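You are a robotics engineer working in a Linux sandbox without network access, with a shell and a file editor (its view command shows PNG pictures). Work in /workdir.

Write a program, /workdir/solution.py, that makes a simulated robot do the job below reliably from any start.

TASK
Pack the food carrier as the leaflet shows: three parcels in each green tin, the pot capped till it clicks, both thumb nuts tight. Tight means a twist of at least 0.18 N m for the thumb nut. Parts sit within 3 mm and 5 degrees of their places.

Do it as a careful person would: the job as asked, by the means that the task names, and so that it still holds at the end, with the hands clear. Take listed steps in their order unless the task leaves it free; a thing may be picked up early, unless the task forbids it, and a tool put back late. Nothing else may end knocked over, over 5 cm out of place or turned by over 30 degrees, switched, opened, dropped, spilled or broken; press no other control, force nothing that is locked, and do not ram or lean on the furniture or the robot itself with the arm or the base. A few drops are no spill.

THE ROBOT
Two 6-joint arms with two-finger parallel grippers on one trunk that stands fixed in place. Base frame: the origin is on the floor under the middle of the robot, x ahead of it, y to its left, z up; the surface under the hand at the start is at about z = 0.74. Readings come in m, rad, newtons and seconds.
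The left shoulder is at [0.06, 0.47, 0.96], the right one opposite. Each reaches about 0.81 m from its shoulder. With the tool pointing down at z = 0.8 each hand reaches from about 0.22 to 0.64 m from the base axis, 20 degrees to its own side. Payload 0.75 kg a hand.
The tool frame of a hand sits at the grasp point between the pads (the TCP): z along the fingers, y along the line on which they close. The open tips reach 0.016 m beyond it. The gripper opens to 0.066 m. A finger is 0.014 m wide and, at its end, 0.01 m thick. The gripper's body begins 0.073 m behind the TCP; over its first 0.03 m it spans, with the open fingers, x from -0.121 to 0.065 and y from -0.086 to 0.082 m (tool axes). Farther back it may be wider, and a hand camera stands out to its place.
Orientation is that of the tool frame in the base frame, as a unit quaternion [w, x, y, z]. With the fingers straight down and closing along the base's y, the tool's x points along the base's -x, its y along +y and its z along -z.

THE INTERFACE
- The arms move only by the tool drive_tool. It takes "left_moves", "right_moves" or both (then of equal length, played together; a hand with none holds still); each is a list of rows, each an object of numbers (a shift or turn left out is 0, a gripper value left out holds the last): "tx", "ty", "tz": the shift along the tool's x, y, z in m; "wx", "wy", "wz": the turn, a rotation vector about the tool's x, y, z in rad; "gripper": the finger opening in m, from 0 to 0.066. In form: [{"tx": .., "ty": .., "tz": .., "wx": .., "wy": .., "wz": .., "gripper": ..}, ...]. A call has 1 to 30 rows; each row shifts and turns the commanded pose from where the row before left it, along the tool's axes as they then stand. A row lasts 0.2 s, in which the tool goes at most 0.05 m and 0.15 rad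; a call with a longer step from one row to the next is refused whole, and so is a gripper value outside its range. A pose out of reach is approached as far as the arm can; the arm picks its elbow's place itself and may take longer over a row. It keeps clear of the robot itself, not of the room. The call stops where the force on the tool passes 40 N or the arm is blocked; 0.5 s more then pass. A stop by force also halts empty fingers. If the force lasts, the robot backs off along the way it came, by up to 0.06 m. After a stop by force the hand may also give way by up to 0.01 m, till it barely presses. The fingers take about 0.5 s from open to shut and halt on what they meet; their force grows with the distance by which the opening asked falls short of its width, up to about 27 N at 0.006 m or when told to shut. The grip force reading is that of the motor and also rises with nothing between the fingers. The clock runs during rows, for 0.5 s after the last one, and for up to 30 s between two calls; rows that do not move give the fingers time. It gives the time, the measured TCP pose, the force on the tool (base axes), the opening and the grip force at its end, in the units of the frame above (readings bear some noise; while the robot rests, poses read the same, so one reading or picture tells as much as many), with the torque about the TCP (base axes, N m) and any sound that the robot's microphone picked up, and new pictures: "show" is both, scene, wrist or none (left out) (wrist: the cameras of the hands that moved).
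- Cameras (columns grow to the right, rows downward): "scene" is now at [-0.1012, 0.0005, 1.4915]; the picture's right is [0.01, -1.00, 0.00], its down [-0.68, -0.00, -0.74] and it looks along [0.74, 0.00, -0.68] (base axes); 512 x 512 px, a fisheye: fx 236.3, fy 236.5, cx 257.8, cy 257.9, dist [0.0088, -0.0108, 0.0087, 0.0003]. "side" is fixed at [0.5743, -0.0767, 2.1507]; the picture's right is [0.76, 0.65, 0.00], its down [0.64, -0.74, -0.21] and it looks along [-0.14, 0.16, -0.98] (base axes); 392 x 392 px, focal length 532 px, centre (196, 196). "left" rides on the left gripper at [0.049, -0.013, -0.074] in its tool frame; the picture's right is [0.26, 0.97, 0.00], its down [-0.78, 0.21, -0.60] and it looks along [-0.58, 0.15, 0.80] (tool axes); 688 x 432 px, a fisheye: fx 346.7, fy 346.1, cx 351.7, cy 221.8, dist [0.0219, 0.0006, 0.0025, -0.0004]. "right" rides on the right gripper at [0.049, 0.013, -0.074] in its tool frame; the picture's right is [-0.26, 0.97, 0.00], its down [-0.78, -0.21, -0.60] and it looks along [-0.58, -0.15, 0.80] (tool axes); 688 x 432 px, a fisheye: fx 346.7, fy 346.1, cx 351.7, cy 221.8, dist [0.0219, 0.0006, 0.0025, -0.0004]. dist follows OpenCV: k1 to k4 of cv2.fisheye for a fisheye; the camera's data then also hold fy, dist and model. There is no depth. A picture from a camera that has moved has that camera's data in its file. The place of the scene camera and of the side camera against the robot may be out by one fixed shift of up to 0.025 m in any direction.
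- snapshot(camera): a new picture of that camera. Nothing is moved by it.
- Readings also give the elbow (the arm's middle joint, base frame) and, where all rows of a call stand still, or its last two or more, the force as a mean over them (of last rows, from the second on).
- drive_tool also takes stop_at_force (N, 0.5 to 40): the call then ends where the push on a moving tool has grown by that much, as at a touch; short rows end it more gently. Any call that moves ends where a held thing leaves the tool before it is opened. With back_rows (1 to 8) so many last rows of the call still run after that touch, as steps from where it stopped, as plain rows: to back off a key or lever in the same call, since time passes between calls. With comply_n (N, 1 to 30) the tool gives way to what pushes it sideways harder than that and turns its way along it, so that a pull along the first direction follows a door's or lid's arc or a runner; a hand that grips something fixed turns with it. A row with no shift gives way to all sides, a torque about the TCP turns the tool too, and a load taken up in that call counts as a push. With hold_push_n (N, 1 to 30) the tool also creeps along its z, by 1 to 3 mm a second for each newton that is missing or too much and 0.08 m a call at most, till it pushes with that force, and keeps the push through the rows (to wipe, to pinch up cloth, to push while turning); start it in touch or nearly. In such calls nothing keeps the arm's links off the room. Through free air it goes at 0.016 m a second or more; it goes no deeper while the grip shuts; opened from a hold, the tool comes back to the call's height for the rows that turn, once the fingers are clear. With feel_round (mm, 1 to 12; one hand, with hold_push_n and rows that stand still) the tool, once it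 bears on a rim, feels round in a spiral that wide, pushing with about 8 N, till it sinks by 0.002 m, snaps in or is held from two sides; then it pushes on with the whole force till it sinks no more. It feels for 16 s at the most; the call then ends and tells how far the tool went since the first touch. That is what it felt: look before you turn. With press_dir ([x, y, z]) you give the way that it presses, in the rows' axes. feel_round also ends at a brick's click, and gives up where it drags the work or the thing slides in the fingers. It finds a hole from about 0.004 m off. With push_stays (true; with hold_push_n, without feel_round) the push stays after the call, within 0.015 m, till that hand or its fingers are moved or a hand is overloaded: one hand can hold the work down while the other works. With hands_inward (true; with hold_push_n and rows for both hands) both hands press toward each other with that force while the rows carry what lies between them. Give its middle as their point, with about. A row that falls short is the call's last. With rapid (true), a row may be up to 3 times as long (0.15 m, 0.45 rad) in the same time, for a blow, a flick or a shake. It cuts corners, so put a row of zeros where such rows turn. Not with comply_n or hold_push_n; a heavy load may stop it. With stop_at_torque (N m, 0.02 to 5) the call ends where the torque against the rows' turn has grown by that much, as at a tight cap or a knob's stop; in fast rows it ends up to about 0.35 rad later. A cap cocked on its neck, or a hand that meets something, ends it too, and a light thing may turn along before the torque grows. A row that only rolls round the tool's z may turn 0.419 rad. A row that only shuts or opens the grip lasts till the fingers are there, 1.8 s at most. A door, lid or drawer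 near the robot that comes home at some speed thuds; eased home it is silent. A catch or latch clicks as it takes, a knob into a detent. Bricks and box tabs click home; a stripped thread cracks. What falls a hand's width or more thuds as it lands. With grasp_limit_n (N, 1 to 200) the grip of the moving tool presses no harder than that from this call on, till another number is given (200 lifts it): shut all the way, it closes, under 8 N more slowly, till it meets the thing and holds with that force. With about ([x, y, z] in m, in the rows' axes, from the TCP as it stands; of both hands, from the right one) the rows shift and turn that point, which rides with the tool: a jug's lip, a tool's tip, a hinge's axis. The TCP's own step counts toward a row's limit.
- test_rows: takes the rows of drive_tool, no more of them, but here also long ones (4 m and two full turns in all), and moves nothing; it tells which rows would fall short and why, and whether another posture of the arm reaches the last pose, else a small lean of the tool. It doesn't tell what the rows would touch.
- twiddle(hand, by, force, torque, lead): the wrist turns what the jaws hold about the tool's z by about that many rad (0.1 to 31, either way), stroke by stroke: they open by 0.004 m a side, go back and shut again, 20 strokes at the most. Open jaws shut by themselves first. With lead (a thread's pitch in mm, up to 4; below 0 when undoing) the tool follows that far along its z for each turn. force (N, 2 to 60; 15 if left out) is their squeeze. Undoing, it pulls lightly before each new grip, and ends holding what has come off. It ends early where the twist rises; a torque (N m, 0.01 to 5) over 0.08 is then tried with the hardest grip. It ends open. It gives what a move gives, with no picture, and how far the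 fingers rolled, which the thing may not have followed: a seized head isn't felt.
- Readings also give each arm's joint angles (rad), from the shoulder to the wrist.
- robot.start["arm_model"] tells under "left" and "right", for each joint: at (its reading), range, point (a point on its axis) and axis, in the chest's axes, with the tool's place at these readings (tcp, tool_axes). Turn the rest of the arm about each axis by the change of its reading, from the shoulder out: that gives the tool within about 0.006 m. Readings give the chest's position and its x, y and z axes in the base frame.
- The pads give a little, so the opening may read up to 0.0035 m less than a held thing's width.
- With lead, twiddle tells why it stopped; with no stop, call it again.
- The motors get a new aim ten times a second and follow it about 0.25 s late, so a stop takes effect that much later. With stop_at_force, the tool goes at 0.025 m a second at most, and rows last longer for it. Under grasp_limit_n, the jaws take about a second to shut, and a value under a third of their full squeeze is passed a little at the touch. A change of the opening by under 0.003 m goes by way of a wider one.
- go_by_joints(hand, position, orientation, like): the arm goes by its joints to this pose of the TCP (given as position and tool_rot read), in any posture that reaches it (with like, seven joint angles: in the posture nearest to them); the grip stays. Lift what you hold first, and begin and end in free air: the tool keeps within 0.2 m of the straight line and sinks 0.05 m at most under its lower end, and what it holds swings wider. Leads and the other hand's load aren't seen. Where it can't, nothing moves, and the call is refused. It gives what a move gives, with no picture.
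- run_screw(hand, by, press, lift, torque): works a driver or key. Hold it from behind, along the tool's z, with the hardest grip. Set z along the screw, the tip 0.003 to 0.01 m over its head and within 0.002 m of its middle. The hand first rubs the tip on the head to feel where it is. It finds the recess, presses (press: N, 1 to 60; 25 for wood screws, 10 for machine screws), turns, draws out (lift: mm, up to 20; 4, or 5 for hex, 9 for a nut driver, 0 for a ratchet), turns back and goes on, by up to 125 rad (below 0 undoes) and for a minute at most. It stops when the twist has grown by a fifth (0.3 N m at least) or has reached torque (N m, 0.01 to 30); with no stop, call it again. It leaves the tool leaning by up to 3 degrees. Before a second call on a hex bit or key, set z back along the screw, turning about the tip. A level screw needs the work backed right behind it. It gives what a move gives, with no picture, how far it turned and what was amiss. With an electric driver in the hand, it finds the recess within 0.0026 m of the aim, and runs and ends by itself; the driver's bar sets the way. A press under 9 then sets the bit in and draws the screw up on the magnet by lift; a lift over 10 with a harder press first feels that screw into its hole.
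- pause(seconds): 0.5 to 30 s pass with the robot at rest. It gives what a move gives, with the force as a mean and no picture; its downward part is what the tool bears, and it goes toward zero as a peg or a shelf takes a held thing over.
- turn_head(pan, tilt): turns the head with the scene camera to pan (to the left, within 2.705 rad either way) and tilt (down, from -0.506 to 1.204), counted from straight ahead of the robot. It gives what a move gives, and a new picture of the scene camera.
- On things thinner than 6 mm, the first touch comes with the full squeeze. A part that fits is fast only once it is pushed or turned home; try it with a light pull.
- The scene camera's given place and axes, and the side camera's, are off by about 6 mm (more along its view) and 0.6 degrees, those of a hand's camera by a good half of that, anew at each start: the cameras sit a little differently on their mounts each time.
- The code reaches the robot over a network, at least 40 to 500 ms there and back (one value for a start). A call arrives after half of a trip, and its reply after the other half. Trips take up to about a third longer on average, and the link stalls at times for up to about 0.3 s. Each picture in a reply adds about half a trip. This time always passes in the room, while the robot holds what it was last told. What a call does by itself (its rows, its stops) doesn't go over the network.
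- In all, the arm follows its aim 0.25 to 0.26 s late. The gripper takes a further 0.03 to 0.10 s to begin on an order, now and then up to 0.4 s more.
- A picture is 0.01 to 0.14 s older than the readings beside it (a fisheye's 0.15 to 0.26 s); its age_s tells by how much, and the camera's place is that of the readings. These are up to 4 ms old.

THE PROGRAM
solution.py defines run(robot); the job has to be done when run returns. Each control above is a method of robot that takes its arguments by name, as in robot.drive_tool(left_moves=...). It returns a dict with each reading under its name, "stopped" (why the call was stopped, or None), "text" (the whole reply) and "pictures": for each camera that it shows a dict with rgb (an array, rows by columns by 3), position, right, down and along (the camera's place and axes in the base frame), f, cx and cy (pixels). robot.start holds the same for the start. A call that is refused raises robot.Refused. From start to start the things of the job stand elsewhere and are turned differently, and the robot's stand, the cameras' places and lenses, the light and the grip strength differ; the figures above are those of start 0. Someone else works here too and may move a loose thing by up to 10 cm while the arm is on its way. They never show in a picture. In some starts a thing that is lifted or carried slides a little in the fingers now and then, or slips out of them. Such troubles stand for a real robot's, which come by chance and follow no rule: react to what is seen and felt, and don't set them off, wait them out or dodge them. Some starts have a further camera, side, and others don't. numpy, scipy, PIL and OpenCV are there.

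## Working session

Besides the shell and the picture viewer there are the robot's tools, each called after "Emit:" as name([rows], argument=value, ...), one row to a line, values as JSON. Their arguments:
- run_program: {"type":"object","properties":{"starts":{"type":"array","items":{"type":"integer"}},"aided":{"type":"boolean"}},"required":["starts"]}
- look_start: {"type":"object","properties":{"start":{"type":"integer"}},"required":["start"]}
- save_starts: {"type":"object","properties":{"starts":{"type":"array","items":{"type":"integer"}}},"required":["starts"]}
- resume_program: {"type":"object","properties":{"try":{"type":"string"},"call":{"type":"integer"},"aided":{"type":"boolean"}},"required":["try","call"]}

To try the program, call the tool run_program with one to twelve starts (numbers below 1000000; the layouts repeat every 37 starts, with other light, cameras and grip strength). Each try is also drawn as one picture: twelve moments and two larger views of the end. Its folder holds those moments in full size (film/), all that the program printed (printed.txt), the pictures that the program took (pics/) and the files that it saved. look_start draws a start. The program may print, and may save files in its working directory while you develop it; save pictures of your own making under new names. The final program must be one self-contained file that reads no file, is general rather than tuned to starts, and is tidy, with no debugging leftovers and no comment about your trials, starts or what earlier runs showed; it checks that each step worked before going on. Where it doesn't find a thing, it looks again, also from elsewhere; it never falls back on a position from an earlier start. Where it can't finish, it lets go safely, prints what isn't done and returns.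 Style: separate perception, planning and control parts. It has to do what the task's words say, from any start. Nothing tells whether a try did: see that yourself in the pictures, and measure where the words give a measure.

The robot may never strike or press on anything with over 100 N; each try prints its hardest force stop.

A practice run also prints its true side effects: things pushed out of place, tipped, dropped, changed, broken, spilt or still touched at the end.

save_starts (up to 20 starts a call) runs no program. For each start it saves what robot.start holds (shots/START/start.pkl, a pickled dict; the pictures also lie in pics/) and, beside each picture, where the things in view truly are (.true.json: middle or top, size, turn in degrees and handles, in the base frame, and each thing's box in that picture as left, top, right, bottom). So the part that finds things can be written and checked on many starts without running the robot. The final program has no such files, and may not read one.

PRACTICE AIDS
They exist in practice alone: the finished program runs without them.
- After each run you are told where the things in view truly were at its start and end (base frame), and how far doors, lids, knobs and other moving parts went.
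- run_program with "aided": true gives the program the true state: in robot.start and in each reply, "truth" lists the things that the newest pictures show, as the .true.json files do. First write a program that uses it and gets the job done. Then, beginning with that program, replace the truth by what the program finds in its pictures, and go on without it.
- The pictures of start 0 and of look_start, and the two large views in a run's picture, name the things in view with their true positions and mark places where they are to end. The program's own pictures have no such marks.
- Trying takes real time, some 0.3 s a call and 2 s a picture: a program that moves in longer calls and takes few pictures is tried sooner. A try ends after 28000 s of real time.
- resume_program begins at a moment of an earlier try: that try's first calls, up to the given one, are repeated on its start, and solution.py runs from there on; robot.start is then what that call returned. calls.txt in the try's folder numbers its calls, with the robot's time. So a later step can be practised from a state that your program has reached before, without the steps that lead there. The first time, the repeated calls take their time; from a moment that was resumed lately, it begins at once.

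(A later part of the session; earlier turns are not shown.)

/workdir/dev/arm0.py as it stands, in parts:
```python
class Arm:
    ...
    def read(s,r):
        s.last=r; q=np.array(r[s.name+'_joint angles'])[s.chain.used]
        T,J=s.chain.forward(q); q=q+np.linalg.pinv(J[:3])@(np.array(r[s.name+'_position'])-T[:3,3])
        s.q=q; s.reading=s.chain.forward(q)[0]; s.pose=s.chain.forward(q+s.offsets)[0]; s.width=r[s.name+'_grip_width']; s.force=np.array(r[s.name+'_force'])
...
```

```bash
cd /workdir && awk '$1>=296 && $1<=410' runs/037_start441/notes.txt | grep -v '  slide \|test ok\| fit \| l p ' | cut -c1-150; grep 'slid \|packed parcel\|checkpoint step' runs/037_start441/notes.txt | cut -c1-150
```

```text
299 slid parcel [364.4 147.5 751.1] yaw 97.4 tilt 0.4 err [ 0.5 -6.5 -0.4] yaw 0.4 truetilt 0 [-1.2  5.8  0.4]
304 frame frame [328.9 147.8 739.2] yaw 98.0 tilt 0.0 err [-0.1 -1.3 -0.8] yaw 1.0 truetilt 0
304 packed parcel [362.8 153.3 751.1] yaw 97.4 tilt 0.4 err [-1.2 -0.6 -0.4] yaw 0.4 truetilt 0 [ 0.   1.1 -0.1 -0.  -0.  -0.4]
304 == checkpoint step 5 t  cpu 89.78
308 plan green tin left direct 0.22 tilt 5.00 grip [ -3.2 -64.5  29.2] goal [328.9 147.8 784.2]
312 seen green tin [574.3 432.3 739.6] yaw 17.5 tilt 0.2 err [-2.6  0.3 -0.4] yaw 0.5 truetilt 0
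316 near green tin [574.1 432.5 739.8] yaw 17.5 tilt 0.3 err [-2.8  0.6 -0.2] yaw 0.5 truetilt 0
320 held green tin [572.8 433.1 772.3] yaw 17.2 tilt 0.5 err [-3.1  0.3  0.3] yaw 0.2 truetilt 1
323 held green tin [328.6 152.9 882.7] yaw -82.0 tilt 1.1 err [-1.6 -1.4 -0.3] yaw -0.0 truetilt 1
323 base frame [329.4 147.1 739.2] yaw 98.0 tilt 0.0 err [ 0.3 -1.9 -0.8] yaw 1.0 truetilt 0
325 held green tin [330.  148.6 864.8] yaw -81.7 tilt 0.7 err [-0.9 -0.6 -0.2] yaw 0.3 truetilt 1
325 base frame [329.6 147.1 739.2] yaw 98.0 tilt 0.0 err [ 0.6 -1.9 -0.8] yaw 1.0 truetilt 0
329 held green tin [331.4 144.9 852.1] yaw -82.1 tilt 0.8 err [-0.9 -1.2  0.1] yaw -0.1 truetilt 1
329 threaded 0.00 [ 0.3  0.2 -0.6 -0.5  0.7 -0.1] [1.4 1.8]
331 held green tin [330.7 145.4 868.7] yaw -81.8 tilt 0.7 err [-1.3 -0.8 -0.3] yaw 0.2 truetilt 0
331 base frame [329.9 147.2 739.2] yaw 98.0 tilt 0.0 err [ 0.9 -0.8 -0.8] yaw 1.0 truetilt 0
338 held green tin [331.3 146.  848.8] yaw -80.4 tilt 2.2 err [-0.9 -1.3 -0.3] yaw 0.6 truetilt 3
338 threaded 1.00 [ 1.2 -0.1 -0.2 -0.3 -1.4 -1.4] [8.  1.9]
340 held green tin [331.9 146.5 866.8] yaw -81.7 tilt 1.9 err [-1.2 -0.9 -0.3] yaw 0.3 truetilt 2
340 base frame [329.9 147.  739.2] yaw 98.0 tilt 0.0 err [ 0.8 -1.  -0.8] yaw 1.0 truetilt 0
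346 held green tin [331.1 145.1 852.2] yaw -82.3 tilt 1.0 err [-1.3 -1.   0.2] yaw -0.3 truetilt 1
346 threaded 2.00 [ 0.2  0.3 -1.  -0.7  0.7  0.1] [1.4 1.7]
348 held green tin [331.1 146.4 867.1] yaw -82.3 tilt 0.9 err [-0.9 -0.9  0.1] yaw 0.7 truetilt 1
348 base frame [329.3 146.5 739.2] yaw 98.0 tilt 0.0 err [ 0.2 -1.5 -0.8] yaw -0.0 truetilt 0
358 held green tin [328.6 144.6 850.8] yaw -80.9 tilt 0.3 err [-1.5 -1.4 -0.2] yaw 0.1 truetilt 1
358 threaded 3.00 [ 1.5 -0.1 -0.4 -0.2  0.3 -1.2] [2.9 2.9]
359 TROUBLE the green tin does not go over the rods
365 held green tin [408.6 296.7 758.4] yaw 89.3 tilt 0.9 err [-2.2 -1.1 -0.6] yaw 0.3 truetilt 1
374 found green tin [408.2 298.7 740. ] yaw 89.8 tilt 0.0 err [-2.8 -0.3 -0. ] yaw 0.8 truetilt 0
377 frame frame [328.  145.9 739.3] yaw 99.7 tilt 0.0 err [-0.1 -1.1 -0.7] yaw 0.7 truetilt 0
381 plan green tin left direct 0.16 tilt 5.00 grip [ 10.1 -63.9  28.6] goal [327.9 145.9 784.3]
385 seen green tin [408.6 298.9 739.9] yaw 89.7 tilt 0.0 err [-2.4 -0.1 -0.1] yaw 0.7 truetilt 0
389 near green tin [408.6 298.8 740.1] yaw 89.9 tilt 0.2 err [-2.4 -0.2  0.1] yaw 0.9 truetilt 0
393 held green tin [408.5 303.  774.3] yaw 85.9 tilt 0.6 err [-1.7 -0.   0.2] yaw 0.9 truetilt 0
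397 held green tin [328.1 148.6 878.3] yaw -80.6 tilt 1.1 err [-1.1 -0.7  0.3] yaw 0.4 truetilt 1
397 base frame [328.7 145.6 739.3] yaw 99.7 tilt 0.0 err [ 0.7 -1.4 -0.7] yaw 0.7 truetilt 0
399 held green tin [328.7 145.  866.2] yaw -80.3 tilt 0.3 err [-1.3 -1.1  0.2] yaw 0.7 truetilt 0
399 base frame [328.7 145.7 739.3] yaw 99.7 tilt 0.0 err [ 0.7 -1.3 -0.7] yaw 0.7 truetilt 0
404 held green tin [329.9 145.7 851.6] yaw -79.6 tilt 1.0 err [-1.5 -1.3 -0.4] yaw 0.4 truetilt 1
404 threaded 0.00 [ 0.5  0.4 -1.  -0.8 -0.1 -0.4] [2.5 1.8]
406 held green tin [329.9 146.5 867.9] yaw -80.4 tilt 0.3 err [-1.2 -0.5 -0.1] yaw 0.6 truetilt 1
406 base frame [328.8 145.8 739.3] yaw 99.7 tilt 0.0 err [ 0.8 -1.2 -0.7] yaw 0.7 truetilt 0
 46 == checkpoint step 0 t  cpu 54.70
 51 == checkpoint step 1 t  cpu 55.65
 85 == checkpoint step 2 t  cpu 60.69
119 packed parcel [327.7 143.3 751.5] yaw 98.5 tilt 0.4 err [-1.3 -0.6 -0. ] yaw 0.5 truetilt 0 [ 1.9 -3.7  0.   0.   0.   0.4]
130 slid parcel [327.7 143.3 751.5] yaw 98.5 tilt 0.4 err [-0.3 -4.6 -0. ] yaw 0.5 truetilt 0 [-2.   5.2  0.2]
135 packed parcel [326.8 146.6 751.4] yaw 98.3 tilt 0.4 err [-1.2 -1.4 -0.1] yaw 0.3 truetilt 0 [ 0.1  0.2 -0.1 -0.   0.   0.1]
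135 == checkpoint step 3 t  cpu 66.22
216 packed parcel [292.7 139.9 751.5] yaw 98.4 tilt 0.4 err [-1.3 -1.   0. ] yaw 0.4 truetilt 0 [ 1.9 -2.1  0.   0.  -0.   0.1]
224 slid parcel [292.7 139.9 751.5] yaw 98.4 tilt 0.4 err [-0.3 -3.   0. ] yaw 0.4 truetilt 0 [-1.7  2.  -0.1]
229 packed parcel [291.1 141.7 751.5] yaw 98.5 tilt 0.4 err [-1.9 -1.3  0. ] yaw 0.5 truetilt 0 [ 0.1  0.3 -0.1  0.   0.   0.1]
229 == checkpoint step 4 t  cpu 80.52
289 packed parcel [364.4 147.5 751.1] yaw 97.4 tilt 0.4 err [-0.5 -0.5 -0.4] yaw 0.4 truetilt 0 [ 1.4 -4.5 -0.1 -0.  -0.  -0.3]
299 slid parcel [364.4 147.5 751.1] yaw 97.4 tilt 0.4 err [ 0.5 -6.5 -0.4] yaw 0.4 truetilt 0 [-1.2  5.8  0.4]
304 packed parcel [362.8 153.3 751.1] yaw 97.4 tilt 0.4 err [-1.2 -0.6 -0.4] yaw 0.4 truetilt 0 [ 0.   1.1 -0.1 -0.  -0.  -0.4]
304 == checkpoint step 5 t  cpu 89.78
420 == checkpoint step 6 t  cpu 113.05
482 packed parcel [327.7 143.7 789.3] yaw -81.2 tilt 0.4 err [-2.3 -0.2 -0.2] yaw 0.8 truetilt 0 [ 0.8 -2.1 -0.  -0.   0.  -1. ]
492 slid parcel [327.7 143.7 789.3] yaw -81.2 tilt 0.4 err [-0.3 -3.2 -0.2] yaw 0.8 truetilt 0 [-1.3  2.6  0.3]
497 packed parcel [326.8 146.9 789.2] yaw -81.1 tilt 0.4 err [-1.1 -1.1 -0.3] yaw 0.9 truetilt 0 [-0.6  1.2 -0.1 -0.1  0.  -0.8]
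497 == checkpoint step 7 t  cpu 125.72
579 packed parcel [292.4 140.1 789.5] yaw -80.3 tilt 0.3 err [-1.6 -0.8  0. ] yaw 0.7 truetilt 0 [ 1.5  0.6 -0.  -0.   0.  -0.1]
579 == checkpoint step 8 t  cpu 140.36
633 packed parcel [361.2 153.7 788.9] yaw 99.0 tilt 0.3 err [-1.8 -0.3 -0.6] yaw 1.0 truetilt 0 [ 0.2  1.6 -0.  -0.  -0.  -0.7]
633 == checkpoint step 9 t  cpu 148.81
679 == checkpoint step 10 t  cpu 158.09
732 == checkpoint step 11 t  cpu 166.95
797 == checkpoint step 12 t  cpu 177.43
856 == checkpoint step 13 t  cpu 190.60
963 == checkpoint step 14 t 1745.50 cpu 206.72
967 == checkpoint step 15 t  cpu 208.14
1225 == checkpoint step 16 t 2239.10 cpu 272.31
1295 == checkpoint step 17 t 2344.30 cpu 279.11
```

```bash
cd /workdir && awk '($1>=321 && $1<=358) || ($1>=397 && $1<=412) || ($1>=106 && $1<=116)' runs/037_start441/notes.txt | grep -v '  slide \|test ok\| fit \| base ' | cut -c1-120; grep -n "half_size" src/d_outlines.py | head -3; grep -h threaded runs/03[3-7]*/notes.txt | awk '{print $3}' | sort | uniq -c
```

```text
106 held parcel [322.8 148.4 798.2] yaw 98.3 tilt 0.7 err [-1.2 -0.5 -0.3] yaw 0.3 truetilt 1
107   l p [327.6 139.5 788.3] e [ 0.7 -1.5  0.5 -0.1  0.1 -0.3] F [-5.9  6.6  4.3] w 27.90 
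108 held parcel [326.9 145.4 768.5] yaw 97.9 tilt 5.0 err [-1.3  0.1  0.9] yaw -0.1 truetilt 5
109   l p [328.7 138.6 785.8] e [ 1.  -1.7  0.9 -0.4 -0.4  0.5] F [-4.2  6.3  2.9] w 27.90 
110   l p [326.7 141.4 783. ] e [-1.   1.1 -1.8  0.3  0.4 -0.2] F [-3.1  4.   4.2] w 27.90 
111   l p [327.5 140.4 785.6] e [-0.2 -0.   0.8 -0.2 -0.  -0.1] F [ 0.5 -1.4  3.9] w 27.90 
112   l p [330.7 138.7 781.3] e [ 3.  -1.6  1.8  0.1 -0.2  0.1] F [-5.2  6.2  5.7] w 27.90 
113   l p [331.7 137.4 780.6] e [ 1.  -1.3 -0.7 -0.5 -0.5  0.1] F [ 1.6 -2.1  7.2] w 27.90 
114   l p [331.8 137.  780.3] e [ 0.1 -0.4 -0.3 -0.2 -0.1  0. ] F [ 2.3 -2.1  4.8] w 32.40 
115   l p [326.7 142.9 821.8] e [-5.2  5.9 -3.5  0.7  0.7  0.1] F [ 1.6 -1.2 -8.1] w 32.40 
116   l p [326.7 142.6 822.4] e [-5.2  5.6 -2.9  0.7  0.7  0.2] F [ 0.8  0.6 -7.5] w 66.00 
322   l p [263.7 147.1 909.2] e [-0.9  5.2 -4.1  1.  -0.8 -0.2] F [1.  0.  3.6] w 3.00 
323 held green tin [328.6 152.9 882.7] yaw -82.0 tilt 1.1 err [-1.6 -1.4 -0.3] yaw -0.0 truetilt 1
324   l p [265.4 142.7 892.4] e [ 0.7  1.1 -0.5  0.3  0.3  0.1] F [-1.3  1.4  2.9] w 3.00 
325 held green tin [330.  148.6 864.8] yaw -81.7 tilt 0.7 err [-0.9 -0.6 -0.2] yaw 0.3 truetilt 1
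326   l p [264.5 142.2 890.3] e [-0.4  0.2 -0.8  0.1 -0.2 -0.2] F [  6.3 -10.7  -5. ] w 3.10 
327   l p [265.2 140.6 883.3] e [ 0.3 -1.4  0.3 -0.1  0.1 -0. ] F [-2.4  1.5  1.5] w 3.00 
328   l p [266.4 139.8 878.6] e [ 1.5 -2.2  4.5 -0.4 -0.3 -0.2] F [-1.5 -0.1  9. ] w 3.10 
329 held green tin [331.4 144.9 852.1] yaw -82.1 tilt 0.8 err [-0.9 -1.2  0.1] yaw -0.1 truetilt 1
329 threaded 0.00 [ 0.3  0.2 -0.6 -0.5  0.7 -0.1] [1.4 1.8]
330   l p [266.1 139.9 896.1] e [ 1.2 -2.   1.1 -0.   0.1  0.1] F [ 0.9 -1.2 -9.8] w 3.00 
331 held green tin [330.7 145.4 868.7] yaw -81.8 tilt 0.7 err [-1.3 -0.8 -0.3] yaw 0.2 truetilt 0
332   l p [265.4 141.3 889.6] e [ 0.3 -1.  -1.4 -0.1 -0.1  0.4] F [ 2.2 -4.8 -0.6] w 3.00 
333   l p [264.6 141.3 893.2] e [-0.6 -1.   2.2 -0.2  0.1 -0.2] F [ 0.  -0.3  3.3] w 3.00 
334   l p [265.5 142.9 891.9] e [0.3 0.6 0.8 0.1 0.  0.1] F [-0.1 -1.5  2.9] w 3.00 
335   l p [265.3 142.2 882.2] e [ 0.1 -0.1 -0.8 -0.3 -0.1 -0.4] F [ 0.2 -1.3  3.2] w 3.00 
336   l p [266.6 139.9 876.2] e [ 1.4 -2.4  2.2 -0.7 -0.3  0.2] F [-0.1 -1.5  6. ] w 3.10 
337   l p [266.6 140.  875.7] e [ 1.4 -2.2  1.7 -0.8 -0.3  0.2] F [ 0.9 -3.   6.4] w 3.10 
338 held green tin [331.3 146.  848.8] yaw -80.4 tilt 2.2 err [-0.9 -1.3 -0.3] yaw 0.6 truetilt 3
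338 threaded 1.00 [ 1.2 -0.1 -0.2 -0.3 -1.4 -1.4] [8.  1.9]
339   l p [267.2 142.  894. ] e [ 2.  -0.3 -1.  -0.1 -0.1 -0.1] F [ 1.4 -2.3 -9.5] w 3.00 
340 held green tin [331.9 146.5 866.8] yaw -81.7 tilt 1.9 err [-1.2 -0.9 -0.3] yaw 0.3 truetilt 2
341   l p [266.6 142.  891.4] e [ 1.4  0.   0.4 -0.1 -0.1 -0.2] F [-6.1  8.4 -1.9] w 3.00 
342   l p [265.3 142.4 889.7] e [ 0.   0.4 -1.3  0.  -0.1  0.2] F [1.6 0.7 3.5] w 3.00 
343   l p [265.2 141.5 883.9] e [ 0.  -0.5  0.8  0.1 -0.1  0.1] F [0.4 0.2 3.3] w 3.00 
344   l p [265.8 142.  878.5] e [ 0.6  0.   4.5 -0.4 -0.3 -0.3] F [-3.3  5.4  3.3] w 3.00 
345   l p [265.9 140.2 878.1] e [ 0.7 -1.8  4.1 -0.5 -0.4 -0.1] F [-2.8  2.   8. ] w 3.10 
346 held green tin [331.1 145.1 852.2] yaw -82.3 tilt 1.0 err [-1.3 -1.   0.2] yaw -0.3 truetilt 1
346 threaded 2.00 [ 0.2  0.3 -1.  -0.7  0.7  0.1] [1.4 1.7]
347   l p [266.4 141.5 894.3] e [ 1.2 -0.5 -0.7  0.1  0.  -0.1] F [ 1.6 -2.2 -9.2] w 3.00 
348 held green tin [331.1 146.4 867.1] yaw -82.3 tilt 0.9 err [-0.9 -0.9  0.1] yaw 0.7 truetilt 1
349   l p [265.3 141.3 890.4] e [ 0.7 -0.4 -0.5  0.   0.2 -0.3] F [  6.5 -11.   -5.3] w 3.00 
350   l p [263.4 141.9 891.5] e [-1.1  0.2  0.5  0.  -0.2  0.1] F [-0.2  1.4  1.9] w 3.00 
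351   l p [265.  140.6 892.4] e [ 0.5 -1.1  1.4 -0.1 -0.1 -0.1] F [ 0.4 -0.6  2.6] w 3.00 
352   l p [265.5 141.7 890.4] e [ 0.9 -0.  -0.6 -0.3  0.  -0.1] F [ 1.6 -0.8  3.8] w 3.00 
353   l p [263.6 142.1 889.5] e [-0.9  0.5 -1.5  0.1 -0.2  0.4] F [ 1.  -0.6  2.1] w 3.00 
354   l p [264.  142.4 890.9] e [-0.5  0.7 -0.   0.1  0.2  0.2] F [-2.1  3.   0.9] w 3.00 
355   l p [264.8 141.3 884.7] e [ 0.3 -0.4  1.7  0.3  0.4 -0.1] F [-1.1  2.8  1.6] w 3.00 
356   l p [265.9 142.8 878.7] e [ 1.4  1.1  4.7 -0.3 -0.4 -0.4] F [2.4 0.9 2.1] w 3.00 
357   l p [264.  138.5 877.6] e [-0.5 -3.2  3.6 -0.2 -0.1 -0.2] F [ 3.1 -7.5  2.7] w 3.00 
358 held green tin [328.6 144.6 850.8] yaw -80.9 tilt 0.3 err [-1.5 -1.4 -0.2] yaw 0.1 truetilt 1
358 threaded 3.00 [ 1.5 -0.1 -0.4 -0.2  0.3 -1.2] [2.9 2.9]
397 held green tin [328.1 148.6 878.3] yaw -80.6 tilt 1.1 err [-1.1 -0.7  0.3] yaw 0.4 truetilt 1
398   l p [267.3 124.3 900.8] e [-0.  -0.8  0.6  0.1  0.1  0. ] F [ 0.3 -0.9  3. ] w 2.40 
399 held green tin [328.7 145.  866.2] yaw -80.3 tilt 0.3 err [-1.3 -1.1  0.2] yaw 0.7 truetilt 0
400   l p [268.  126.  897.4] e [ 0.7  0.8 -1.   0.1 -0.  -0. ] F [ 5.  -8.8 -1.9] w 2.40 
401   l p [266.8 124.7 897.5] e [-0.6 -0.5 -0.9  0.1  0.1  0. ] F [0.  0.5 2.9] w 2.40 
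402   l p [267.9 126.  890.6] e [0.5 0.8 0.2 0.1 0.1 0.1] F [ 0.4 -1.4  2.5] w 2.40 
403   l p [268.3 124.4 885.2] e [ 1.  -0.8  3.8 -0.3 -0.1  0.4] F [ 0.8 -2.5  7.4] w 2.40 
404 held green tin [329.9 145.7 851.6] yaw -79.6 tilt 1.0 err [-1.5 -1.3 -0.4] yaw 0.4 truetilt 1
404 threaded 0.00 [ 0.5  0.4 -1.  -0.8 -0.1 -0.4] [2.5 1.8]
405   l p [268.3 126.  902.3] e [ 1.   0.8 -0.2  0.2 -0.2 -0.1] F [ 1.9 -2.8 -8.6] w 2.40 
406 held green tin [329.9 146.5 867.9] yaw -80.4 tilt 0.3 err [-1.2 -0.5 -0.1] yaw 0.6 truetilt 1
407   l p [268.1 126.5 899.2] e [ 0.7  1.2  0.8 -0.2 -0.4  0. ] F [ 1.1 -1.9  2.8] w 2.40 
408   l p [267.4 125.3 898.7] e [ 0.  -0.   0.3 -0.   0.1 -0.1] F [0.2 0.1 2.9] w 2.40 
409   l p [267.7 124.5 891. ] e [ 0.3 -0.8  0.6 -0.1  0.  -0.1] F [0.6 0.2 3.6] w 2.40 
410   l p [266.3 124.5 881.1] e [-1.1 -0.7 -0.4  0.2  0.1  0.2] F [-2.4  3.7  0.3] w 2.40 
411   l p [266.3 125.  880.5] e [-1.1 -0.3 -1.   0.3  0.1  0.1] F [-0.4  1.4  1.3] w 2.40 
412 held green tin [327.5 145.8 845.8] yaw -80.2 tilt 0.3 err [-1.5 -1.3 -0.2] yaw 0.8 truetilt 0
412 threaded 1.00 [ 0.1 -0.1  0.   0.1 -0.  -0. ] [7.6 8.4]
    108 0.00
      6 1.00
      2 2.00
      1 3.00
```

```bash
cd /workdir && ./final.py && wc -l solution.py && python3 -c "import ast;ast.parse(open('solution.py').read())" && cat src/n_handle2.py
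```

```text
unused in frame_outline eye
unused in pot_outline eye
unused in is_golden bright
unused in is_red bright
never used: ['_', 'run']
2612 lines; longest 150 over 150: 0
2612 solution.py


# ======================================================================================
# Control: turning a nut
# ======================================================================================

class Spanner:
    """Turns a nut that stands on its rod, by strokes of the wrist alone. The fingertips stay above the lid."""

    SWING, MOST_STROKES = 2.6, 14
    LIGHT_GRIP, FIRM_GRIP = 20, 28
    SNUG, TIGHT = 0.12, 0.21

    def __init__(self, hands, nut):
        self.hands, self.arm, self.nut, self.frame = hands, hands.arm, nut, hands.scene.frame

    @property
    def height(self):
        return self.nut.position[2] - self.frame.position[2]

    @property
    def grip_point(self):
        return np.r_[self.nut.position[:2], self.frame.position[2] + max(self.height + 5 * MM, OVER_LID_Z)]

    @property
    def tips(self):
        return apply(self.arm.pose, (0, 0, FINGERTIP_Z))

    def find_nut(self):
        if not refit_from(SMALL_SHIFTS, self.arm.look(), [self.nut], spread_of(2, 1.5, 0.2, 1)):
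            raise Trouble('the thumb nut is not where it was')
        note_thing('nut', self.nut, self.height * 1e3)  #dev

    def approach(self):
        def above(height):
            return tool_down(self.grip_point + UP * (FINGERTIP_Z + height), outward)

        outward = self.hands.reach.outward(self.nut.position)
        self.hands.travel(above(25 * MM), opening=38 * MM)
        self.find_nut()
        self.hands.settle(above(20 * MM), 1.5 * MM)
        self.hands.lower(above(0.5 * MM))
        self.arm.relax()

    def centre(self):
        """Brings the fingertips round the nut. Friction may swallow a correction, so more follow, but none toward the lid."""
        if np.linalg.norm(self.grip_point - self.tips) > 0.7 * MM:
            self.arm.trim(0.8 * (self.grip_point - self.tips))
        for _ in range(3):
            x, y, z = self.grip_point - self.tips
            if np.hypot(x, y) < 2.2 * MM and self.tips[2] > self.frame.position[2] + OVER_LID_Z - 1.2 * MM:
                break
            self.arm.trim(0.7 * np.array([x, y, max(z, 0.0)]))

    def wind(self, angle=SWING):
        """Brings the open fingers round to where a stroke begins."""
        self.arm.grip(32 * MM)
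        self.centre()
        self.arm.roll_to(angle)
        self.hands.check()
        self.find_nut()
        self.centre()

    def stroke(self, angle, force, step, **options):
        """Grips and turns, which may draw the carrier along. Returns whether a stop on torque has ended the turn."""
        arm = self.arm
        arm.grip(0.0, grasp_limit_n=force)
        if arm.opening < HANDLING[NUT].widths[0]:
            raise Trouble('the fingers missed the thumb nut')
        arm.roll_to(max(arm.aim[5] - angle, -self.SWING), step, **options)
        note('   j6', float(arm.joints[5] / DEG), 'tq', float(arm.twist * 1e3), 'sq', arm.squeeze, truths('thumb nut', 'carrier frame', 'carrier lid'))  #dev
        drawn = (self.tips - self.nut.position) * (1, 1, 0)
        self.nut.pose = shifted(self.nut.pose, unit(drawn) * max(0.0, np.linalg.norm(drawn) - 1 * MM))
        if 'torque' in (arm.stopped or ''):
            return True
        self.hands.check()
        return False

    def run_down(self, height):
        """Turns the nut down to this height over the frame's foot. Returns whether it has got snug before that."""
        stops = 0
        for _ in range(self.MOST_STROKES):
            self.wind()
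            angle = 2 * np.pi * (self.height - height) / THREAD_PITCH
            is_snug = stops == 2 or (stops == 1 and self.height < NUT_SEAT_Z + 0.5 * MM)
            if is_snug or angle < 1.5:
                return is_snug
            stops = stops + 1 if self.stroke(angle, self.LIGHT_GRIP, 0.2, stop_at_torque=self.SNUG) else 0
        raise Trouble('the thumb nut does not go down')

    def ease_off(self):
        self.wind(-np.pi / 4)
        self.stroke(-np.pi, self.FIRM_GRIP, 0.2)

    def tighten(self):
        """Turns till the twist is reached twice running. The wrist springs back after a stop, so a plain stroke comes last."""
        stops = 0
        for _ in range(self.MOST_STROKES // 2):
            self.wind()
            if stops == 2:
                return self.stroke(0.9, self.FIRM_GRIP, 0.07)
            stops = stops + 1 if self.stroke(1.7, self.FIRM_GRIP, 0.07, stop_at_torque=self.TIGHT) else 0
        raise Trouble('the thumb nut does not get tight')

    def leave(self):
        self.arm.hold_still()
        self.hands.let_go()
        self.arm.roll_to(0.0)
```

```bash
cd /workdir && cat src/n_job.py
```

```text
# ======================================================================================
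# The job
# ======================================================================================

@dataclass
class Seat:
    """The place of a part on another one."""
    kind: Kind
    base: Thing
    place: np.ndarray

    def poses(self, lift=0.0, lean=0.0):
        """The poses of a part in this place, or lifted over it and leaning about its length."""
        held = self.base.pose @ self.place @ pose(UP * lift, turn((lean, 0, 0)))
        return np.array([held @ upright(0, 0, 0, yaw) for yaw in HANDLING[self.kind].turns])

    def nearest(self, thing):
        return min(self.poses(), key=lambda seated: abs(difference(thing.pose, seated)[5]))

    def has(self, thing, shift, lift, angle):
        """Whether a thing is here, to within so much across, in height and in its turn."""
        step = difference(thing.pose, self.nearest(thing))
        turned = np.linalg.norm(step[3:]) if HANDLING[self.kind].turns == BOTH_WAYS else tilt_of(thing.pose)
        return np.linalg.norm(step[:2]) < shift and abs(step[2]) < lift and turned < angle


class Job:
    """The leaflet's steps. Each one checks its result, and can begin anew from whatever a mishap has left."""

    TRIES = 7

    def __init__(self, robot):
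        self.scene = Scene()
        self.hands = Hands(robot, self.scene)
        self.part, self.clicks_before_cap = None, 0
        self.done = 0  #dev

    def next_part(self, kind):
        middle = self.scene.frame.position if self.scene.carrier else np.array([0.35, 0.25, TABLE_Z])
        if not any(thing.kind is kind for thing in self.scene.loose):
            self.scene.loose.append(self.hands.search(kind, middle))
        self.part = min((thing for thing in self.scene.loose if thing.kind is kind),
                        key=lambda thing: flat_distance(thing.position, middle) + cramping(thing.position) * 50 * MM)
        return self.part

    def bring(self, thing, seat, goals, height, opening, steepest=np.pi):
        """Fetches a part and holds it this high over one of these goals. Returns that goal's place on the seat's base."""
        room = Room(self.scene.ground, self.scene.tiers if thing.kind not in ROUND_PARTS else [self.scene.frame], seat.base.position)
        goal = self.hands.fetch(thing, self.hands.planner.placings(thing.kind, goals, room, opening, steepest))
        self.hands.travel(raised(goal @ self.hands.grip, height))
        return inverse(seat.base.pose) @ goal

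    def aim(self, seat, place, height, tolerance):
        """Looks at the held part and at the carrier below it, and lines them up at this height."""
        hands = self.hands
        if self.scene.has_moved(hands.measure_held()):
            raise Trouble('the carrier is not where it was')
        note_thing('base', seat.base)  #dev
        above = raised(seat.base.pose @ place @ hands.grip, height)
        if np.linalg.norm(difference(above, hands.arm.pose)[3:]) > 12 * DEG:
            raise Trouble(f'the {seat.kind.name} has turned in the fingers')
        hands.move(above, pace=0.25)
        hands.settle(above, tolerance)

    def review(self, thing, seat, spread):
        """Looks where a part has ended."""
        thing.pose = seat.nearest(thing)
        picture = self.hands.inspect()
        if not refit(picture, [thing], spread):
            raise Trouble(f'the {thing.kind.name} is not in its place')
        if thing.kind in ROUND_PARTS:
            self.scene.follow_rods(picture)
        note_thing('packed', thing, md(difference(thing.pose, seat.nearest(thing))))  #dev

    def accept(self, thing, seat, *tolerances):
        if not seat.has(thing, *tolerances):
            raise Trouble(f'the {thing.kind.name} does not sit right')
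        self.scene.pack(thing)

    def take_frame(self):
        if not self.scene.carrier:
            self.scene.pack(self.next_part(FRAME))
        self.hands.inspect()

    def thread(self, seat, place, touch):
        """Lowers the held part's ears over the rods' tips, which they meet at this height, circling wider at each try."""
        hands, shares = self.hands, np.linspace(0, 1, 25)[1:]
        for radius in np.arange(4) * MM:
            self.aim(seat, place, touch + 10 * MM, 0.9 * MM)
            seated, grip = seat.base.pose @ place, hands.grip
            hands.move(raised(seated @ grip, touch + 2 * MM), pace=0.2)
            circling = heading(4 * np.pi * shares) * radius * np.minimum(1, 4 * np.minimum(shares, 1 - shares))[:, None]
            sinking = UP * (touch + 2 * MM - 9 * MM * shares)[:, None]
            hands.arm.follow([shifted(seated @ grip, shift) for shift in circling + sinking], pace=0.05)
            hands.check()
            hands.measure_held()
            sunk = seated[2, 3] + touch - apply(hands.held.pose, RODS)[:, 2]
            note('threaded', radius * 1e3, md(difference(inverse(hands.grip), inverse(grip))), sunk * 1e3)  #dev
            if sunk.min() > 3 * MM and np.linalg.norm(difference(inverse(hands.grip), inverse(grip))[3:5]) < 2 * DEG:
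                return
            hands.move(raised(seated @ grip, touch + 14 * MM), pace=0.3)
        raise Trouble(f'the {seat.kind.name} does not go over the rods')

    def stack(self, kind):
        hands, frame, z = self.hands, self.scene.frame, self.scene.next_tier_height
        thing, seat, tolerances = self.next_part(kind), Seat(kind, frame, pose(UP * z)), (3 * MM, 3 * MM, 4 * DEG)
        if not seat.has(thing, *tolerances):
            touch = S.rod_z - z - (0 if kind is LID else S.ear_z - 6 * MM)
            place = self.bring(thing, seat, seat.poses(), touch + (20 if kind is LID else 32) * MM, 20 * MM)
            self.aim(seat, place, touch + 12 * MM, 2 * MM)
            self.thread(seat, place, touch)
            hands.move(raised(frame.pose @ place @ hands.grip, 8 * MM), pace=0.5)
            hands.arm.rebase()
            hands.move(raised(frame.pose @ place @ hands.grip, 0.5 * MM), pace=0.2)
            hands.let_go(16 * MM)
            self.review(thing, seat, spread_of(2, 1, 0.5, 2))
        self.accept(thing, seat, *tolerances)

    def lay_parcel(self, lane):
        """Beside the wall the fingers have no room at the floor, so there the parcel is let go a little higher.

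        In a lane that lies close under the robot's platform the hand leans away from that.
        """
        hands, tin = self.hands, self.scene.tiers[-1]
        thing, seat = self.next_part(PARCEL), Seat(PARCEL, tin, pose((0, lane * LANE_PITCH, TIN_FLOOR_Z)))
        if not seat.has(thing, 15 * MM, 10 * MM, 25 * DEG):
            drop = 12.5 * MM if lane else 6 * MM if len(self.scene.tiers) == 2 else 3 * MM
            x, _, z = seat.poses()[0, :3, 3]
            lean = lane * 15 * DEG if x < PLATFORM_FRONT_X + 60 * MM and z < PLATFORM_TOP_Z - 65 * MM else 0.0
            place = self.bring(thing, seat, seat.poses(drop, lean), 45 * MM - drop, 32 * MM, 11 * DEG)
            self.aim(seat, place, 12 * MM, 2 * MM)
            self.aim(seat, place, 8 * MM, 1 * MM)
            hands.lower(hands.clear_of(tin.pose @ place @ hands.grip, (tin.pose @ place)[2, 3] + HANDLING[PARCEL].tips - 0.5 * MM))
            hands.let_go(4 * MM)
            self.review(thing, seat, spread_of(3, 0.3, 0.3, 4))
        checkpoint('laid', self)  #dev
        for _ in range(4):
            if seat.has(thing, 2 * MM, 3 * MM, 3.5 * DEG):
                break
            self.straighten(thing, seat)
        self.accept(thing, seat, 2.7 * MM, 3 * MM, 4.5 * DEG)

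    def straighten(self, parcel, seat):
        """Slides a parcel into its place: by its middle, or if it lies askew, by the end that is farther off."""
        seated = seat.nearest(parcel)
        askew = abs(difference(parcel.pose, seated)[5]) > 3 * DEG
        spots = np.array([(x, 0, PARCEL.height) for x in ((-18 * MM, 18 * MM) if askew else (0,))])
        points, shifts = apply(parcel.pose, spots), (apply(seated, spots) - apply(parcel.pose, spots)) * (1, 1, 0)
        worst = np.linalg.norm(shifts, axis=1).argmax()
        self.hands.use('left')
        self.hands.slide(parcel, points[worst], shifts[worst])
        self.review(parcel, seat, spread_of(3, 0.3, 0.3, 4))

    def seat_pot(self):
        hands, tin = self.hands, self.scene.tiers[-1]
        thing, seat, tolerances = self.next_part(POT), Seat(POT, tin, pose(UP * TIN_FLOOR_Z)), (2.5 * MM, 3.5 * MM, 4 * DEG)
        if not seat.has(thing, *tolerances):
            place = self.bring(thing, seat, seat.poses(0.5 * MM), 45 * MM, 57 * MM, 21 * DEG)
            self.aim(seat, place, 18 * MM, 2 * MM)
            self.aim(seat, place, 14 * MM, 0.9 * MM)
            hands.move(tin.pose @ place @ hands.grip, pace=0.2)
            hands.let_go(10 * MM)
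            self.review(thing, seat, spread_of(3, 2, 1, 1))
        self.accept(thing, seat, *tolerances)
        self.clicks_before_cap = hands.arms['left'].clicks

    def cap_pot(self):
        def has_clicked():
            return hands.arms['left'].clicks > self.clicks_before_cap

        hands, pot = self.hands, self.scene.carrier[-1]
        thing, seat = self.next_part(CAP), Seat(CAP, pot, pose(UP * CAP_SEAT_Z))
        if not seat.has(thing, 3 * MM, 6 * MM, 8 * DEG) and not has_clicked():
            place = self.bring(thing, seat, seat.poses(), 40 * MM, 64 * MM, 21 * DEG)
            self.aim(seat, place, 20 * MM, 2 * MM)
            self.aim(seat, place, 16 * MM, 0.9 * MM)
            hands.move(raised(pot.pose @ place @ hands.grip, 3 * MM), pace=0.15)
            hands.let_go(10 * MM)
            self.review(thing, seat, spread_of(3, 3, 3, 1))
        if not has_clicked():
            if not seat.has(thing, 4 * MM, 8 * MM, 12 * DEG):
                raise Trouble('the cap lies askew on the pot')
            hands.use('left')
            hands.press(thing, apply(thing.pose, UP * CAP.height))
            self.review(thing, seat, spread_of(3, 3, 1, 1))
        if not has_clicked():
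            raise Trouble('the cap did not click')
        self.scene.pack(thing)

    def start_nut(self, rod, height):
        """Puts a nut on a rod and turns it down to this height, or to just short of the lid."""
        hands, frame = self.hands, self.scene.frame
        thing, seat = self.next_part(NUT), Seat(NUT, frame, pose(rod + UP * NUT_START_Z))
        if seat.has(thing, 6 * MM, 9 * MM, 10 * DEG):
            hands.use('left')
            spanner = Spanner(hands, thing)
            spanner.approach()
        else:
            place = self.bring(thing, seat, seat.poses(), 41 * MM, 36 * MM, 1 * DEG)
            self.aim(seat, place, 38 * MM, 2 * MM)
            self.aim(seat, place, 11 * MM, 0.7 * MM)
            hands.move(raised(frame.pose @ place @ hands.grip, -1.5 * MM), pace=0.1)
            hands.measure_held()
            if not seat.has(thing, 2.5 * MM, 2.5 * MM, 6 * DEG):
                raise Trouble('the thumb nut did not go onto its rod')
            spanner, hands.held = Spanner(hands, thing), None
            hands.arm.relax()
            spanner.stroke(np.pi, spanner.LIGHT_GRIP, 0.3, stop_at_torque=spanner.SNUG)
        if spanner.run_down(height):
            spanner.ease_off()
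        spanner.leave()
        thing.pose = frame.pose @ pose(rod + UP * spanner.height)
        self.scene.pack(thing)

    def tighten(self, rod):
        self.hands.inspect()
        spanner = Spanner(self.hands, Thing(NUT, self.scene.frame.pose @ pose(rod + UP * (NUT_SEAT_Z + 0.5 * MM))))
        spanner.approach()
        spanner.run_down(ALL_THE_WAY)
        spanner.tighten()
        if spanner.height > NUT_SEAT_Z + 2.5 * MM:
            raise Trouble('the thumb nut binds above the lid')
        spanner.leave()

    def steps(self):
        """Both nuts are brought close to the lid before either is tightened: held down by one ear only, it would tip."""
        do = functools.partial
        parcels = [(f'a parcel in its {name} lane', do(self.lay_parcel, lane)) for name, lane in (('middle', 0), ('second', -1), ('third', 1))]
        return [('finding the frame', self.take_frame),
                ('the first green tin', do(self.stack, GREEN_TIN)), *parcels,
                ('the second green tin', do(self.stack, GREEN_TIN)), *parcels,
                ('the yellow tin', do(self.stack, SAUCE_TIN)), ('the pot', self.seat_pot), ('the cap', self.cap_pot),
                ('the lid', do(self.stack, LID)),
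                ('the first thumb nut', do(self.start_nut, RODS[0], NUT_SEAT_Z + 1.4 * MM)), ('a look at the carrier', self.hands.inspect),
                ('the second thumb nut', do(self.start_nut, RODS[1], ALL_THE_WAY)),
                ('tightening the first nut', do(self.tighten, RODS[0])), ('tightening the second nut', do(self.tighten, RODS[1]))]

    def recover(self):
        """Frees the hand, and finds the carrier and the part in work anew: the carrier first, unless the part may cover it."""
        at_carrier = self.scene.carrier and flat_distance(self.hands.arm.pose[:3, 3], self.scene.frame.position) < 0.15
        self.hands.come_free()
        if at_carrier and self.part.kind not in ROUND_PARTS:
            self.hands.inspect()
        if self.part in self.scene.loose:
            self.hands.find_again(self.part)
        if at_carrier and self.part.kind in ROUND_PARTS:
            self.hands.inspect()

    def attempt(self, step):
        """Tries a step till it works. Where the same trouble comes again, the next plan shuns the pose that it came in."""
        troubles = []
        for reach in self.hands.planner.reaches.values():
            reach.shunned = []
        while True:
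            try:
                if troubles:
                    self.recover()
                return step()
            except Trouble as trouble:
                note('TROUBLE', trouble)  #dev
                if str(trouble) in troubles:
                    self.hands.reach.shunned.append(self.hands.arm.pose)
                troubles.append(str(trouble))
                if len(troubles) == self.TRIES:
                    raise

    def work(self):
        steps = self.steps()
        del steps[:self.done]  #dev
        try:
            if not self.scene.ground:
                self.attempt(self.hands.survey)
            while steps:
                checkpoint(f'step {self.done}', self)  #dev
                self.attempt(steps[0][1])
                del steps[0]
                self.done += 1  #dev
            print('The carrier is packed: the cap has clicked and both thumb nuts are tight.')
        except (Trouble, Missing) as trouble:
            print(f'Stopped, since {trouble}. Not done: {", ".join(name for name, _ in steps)}.')
            with contextlib.suppress(Trouble):
                self.hands.come_free()
        with contextlib.suppress(Trouble):
            self.hands.park()


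def run(robot):
    Job(robot).work()
```

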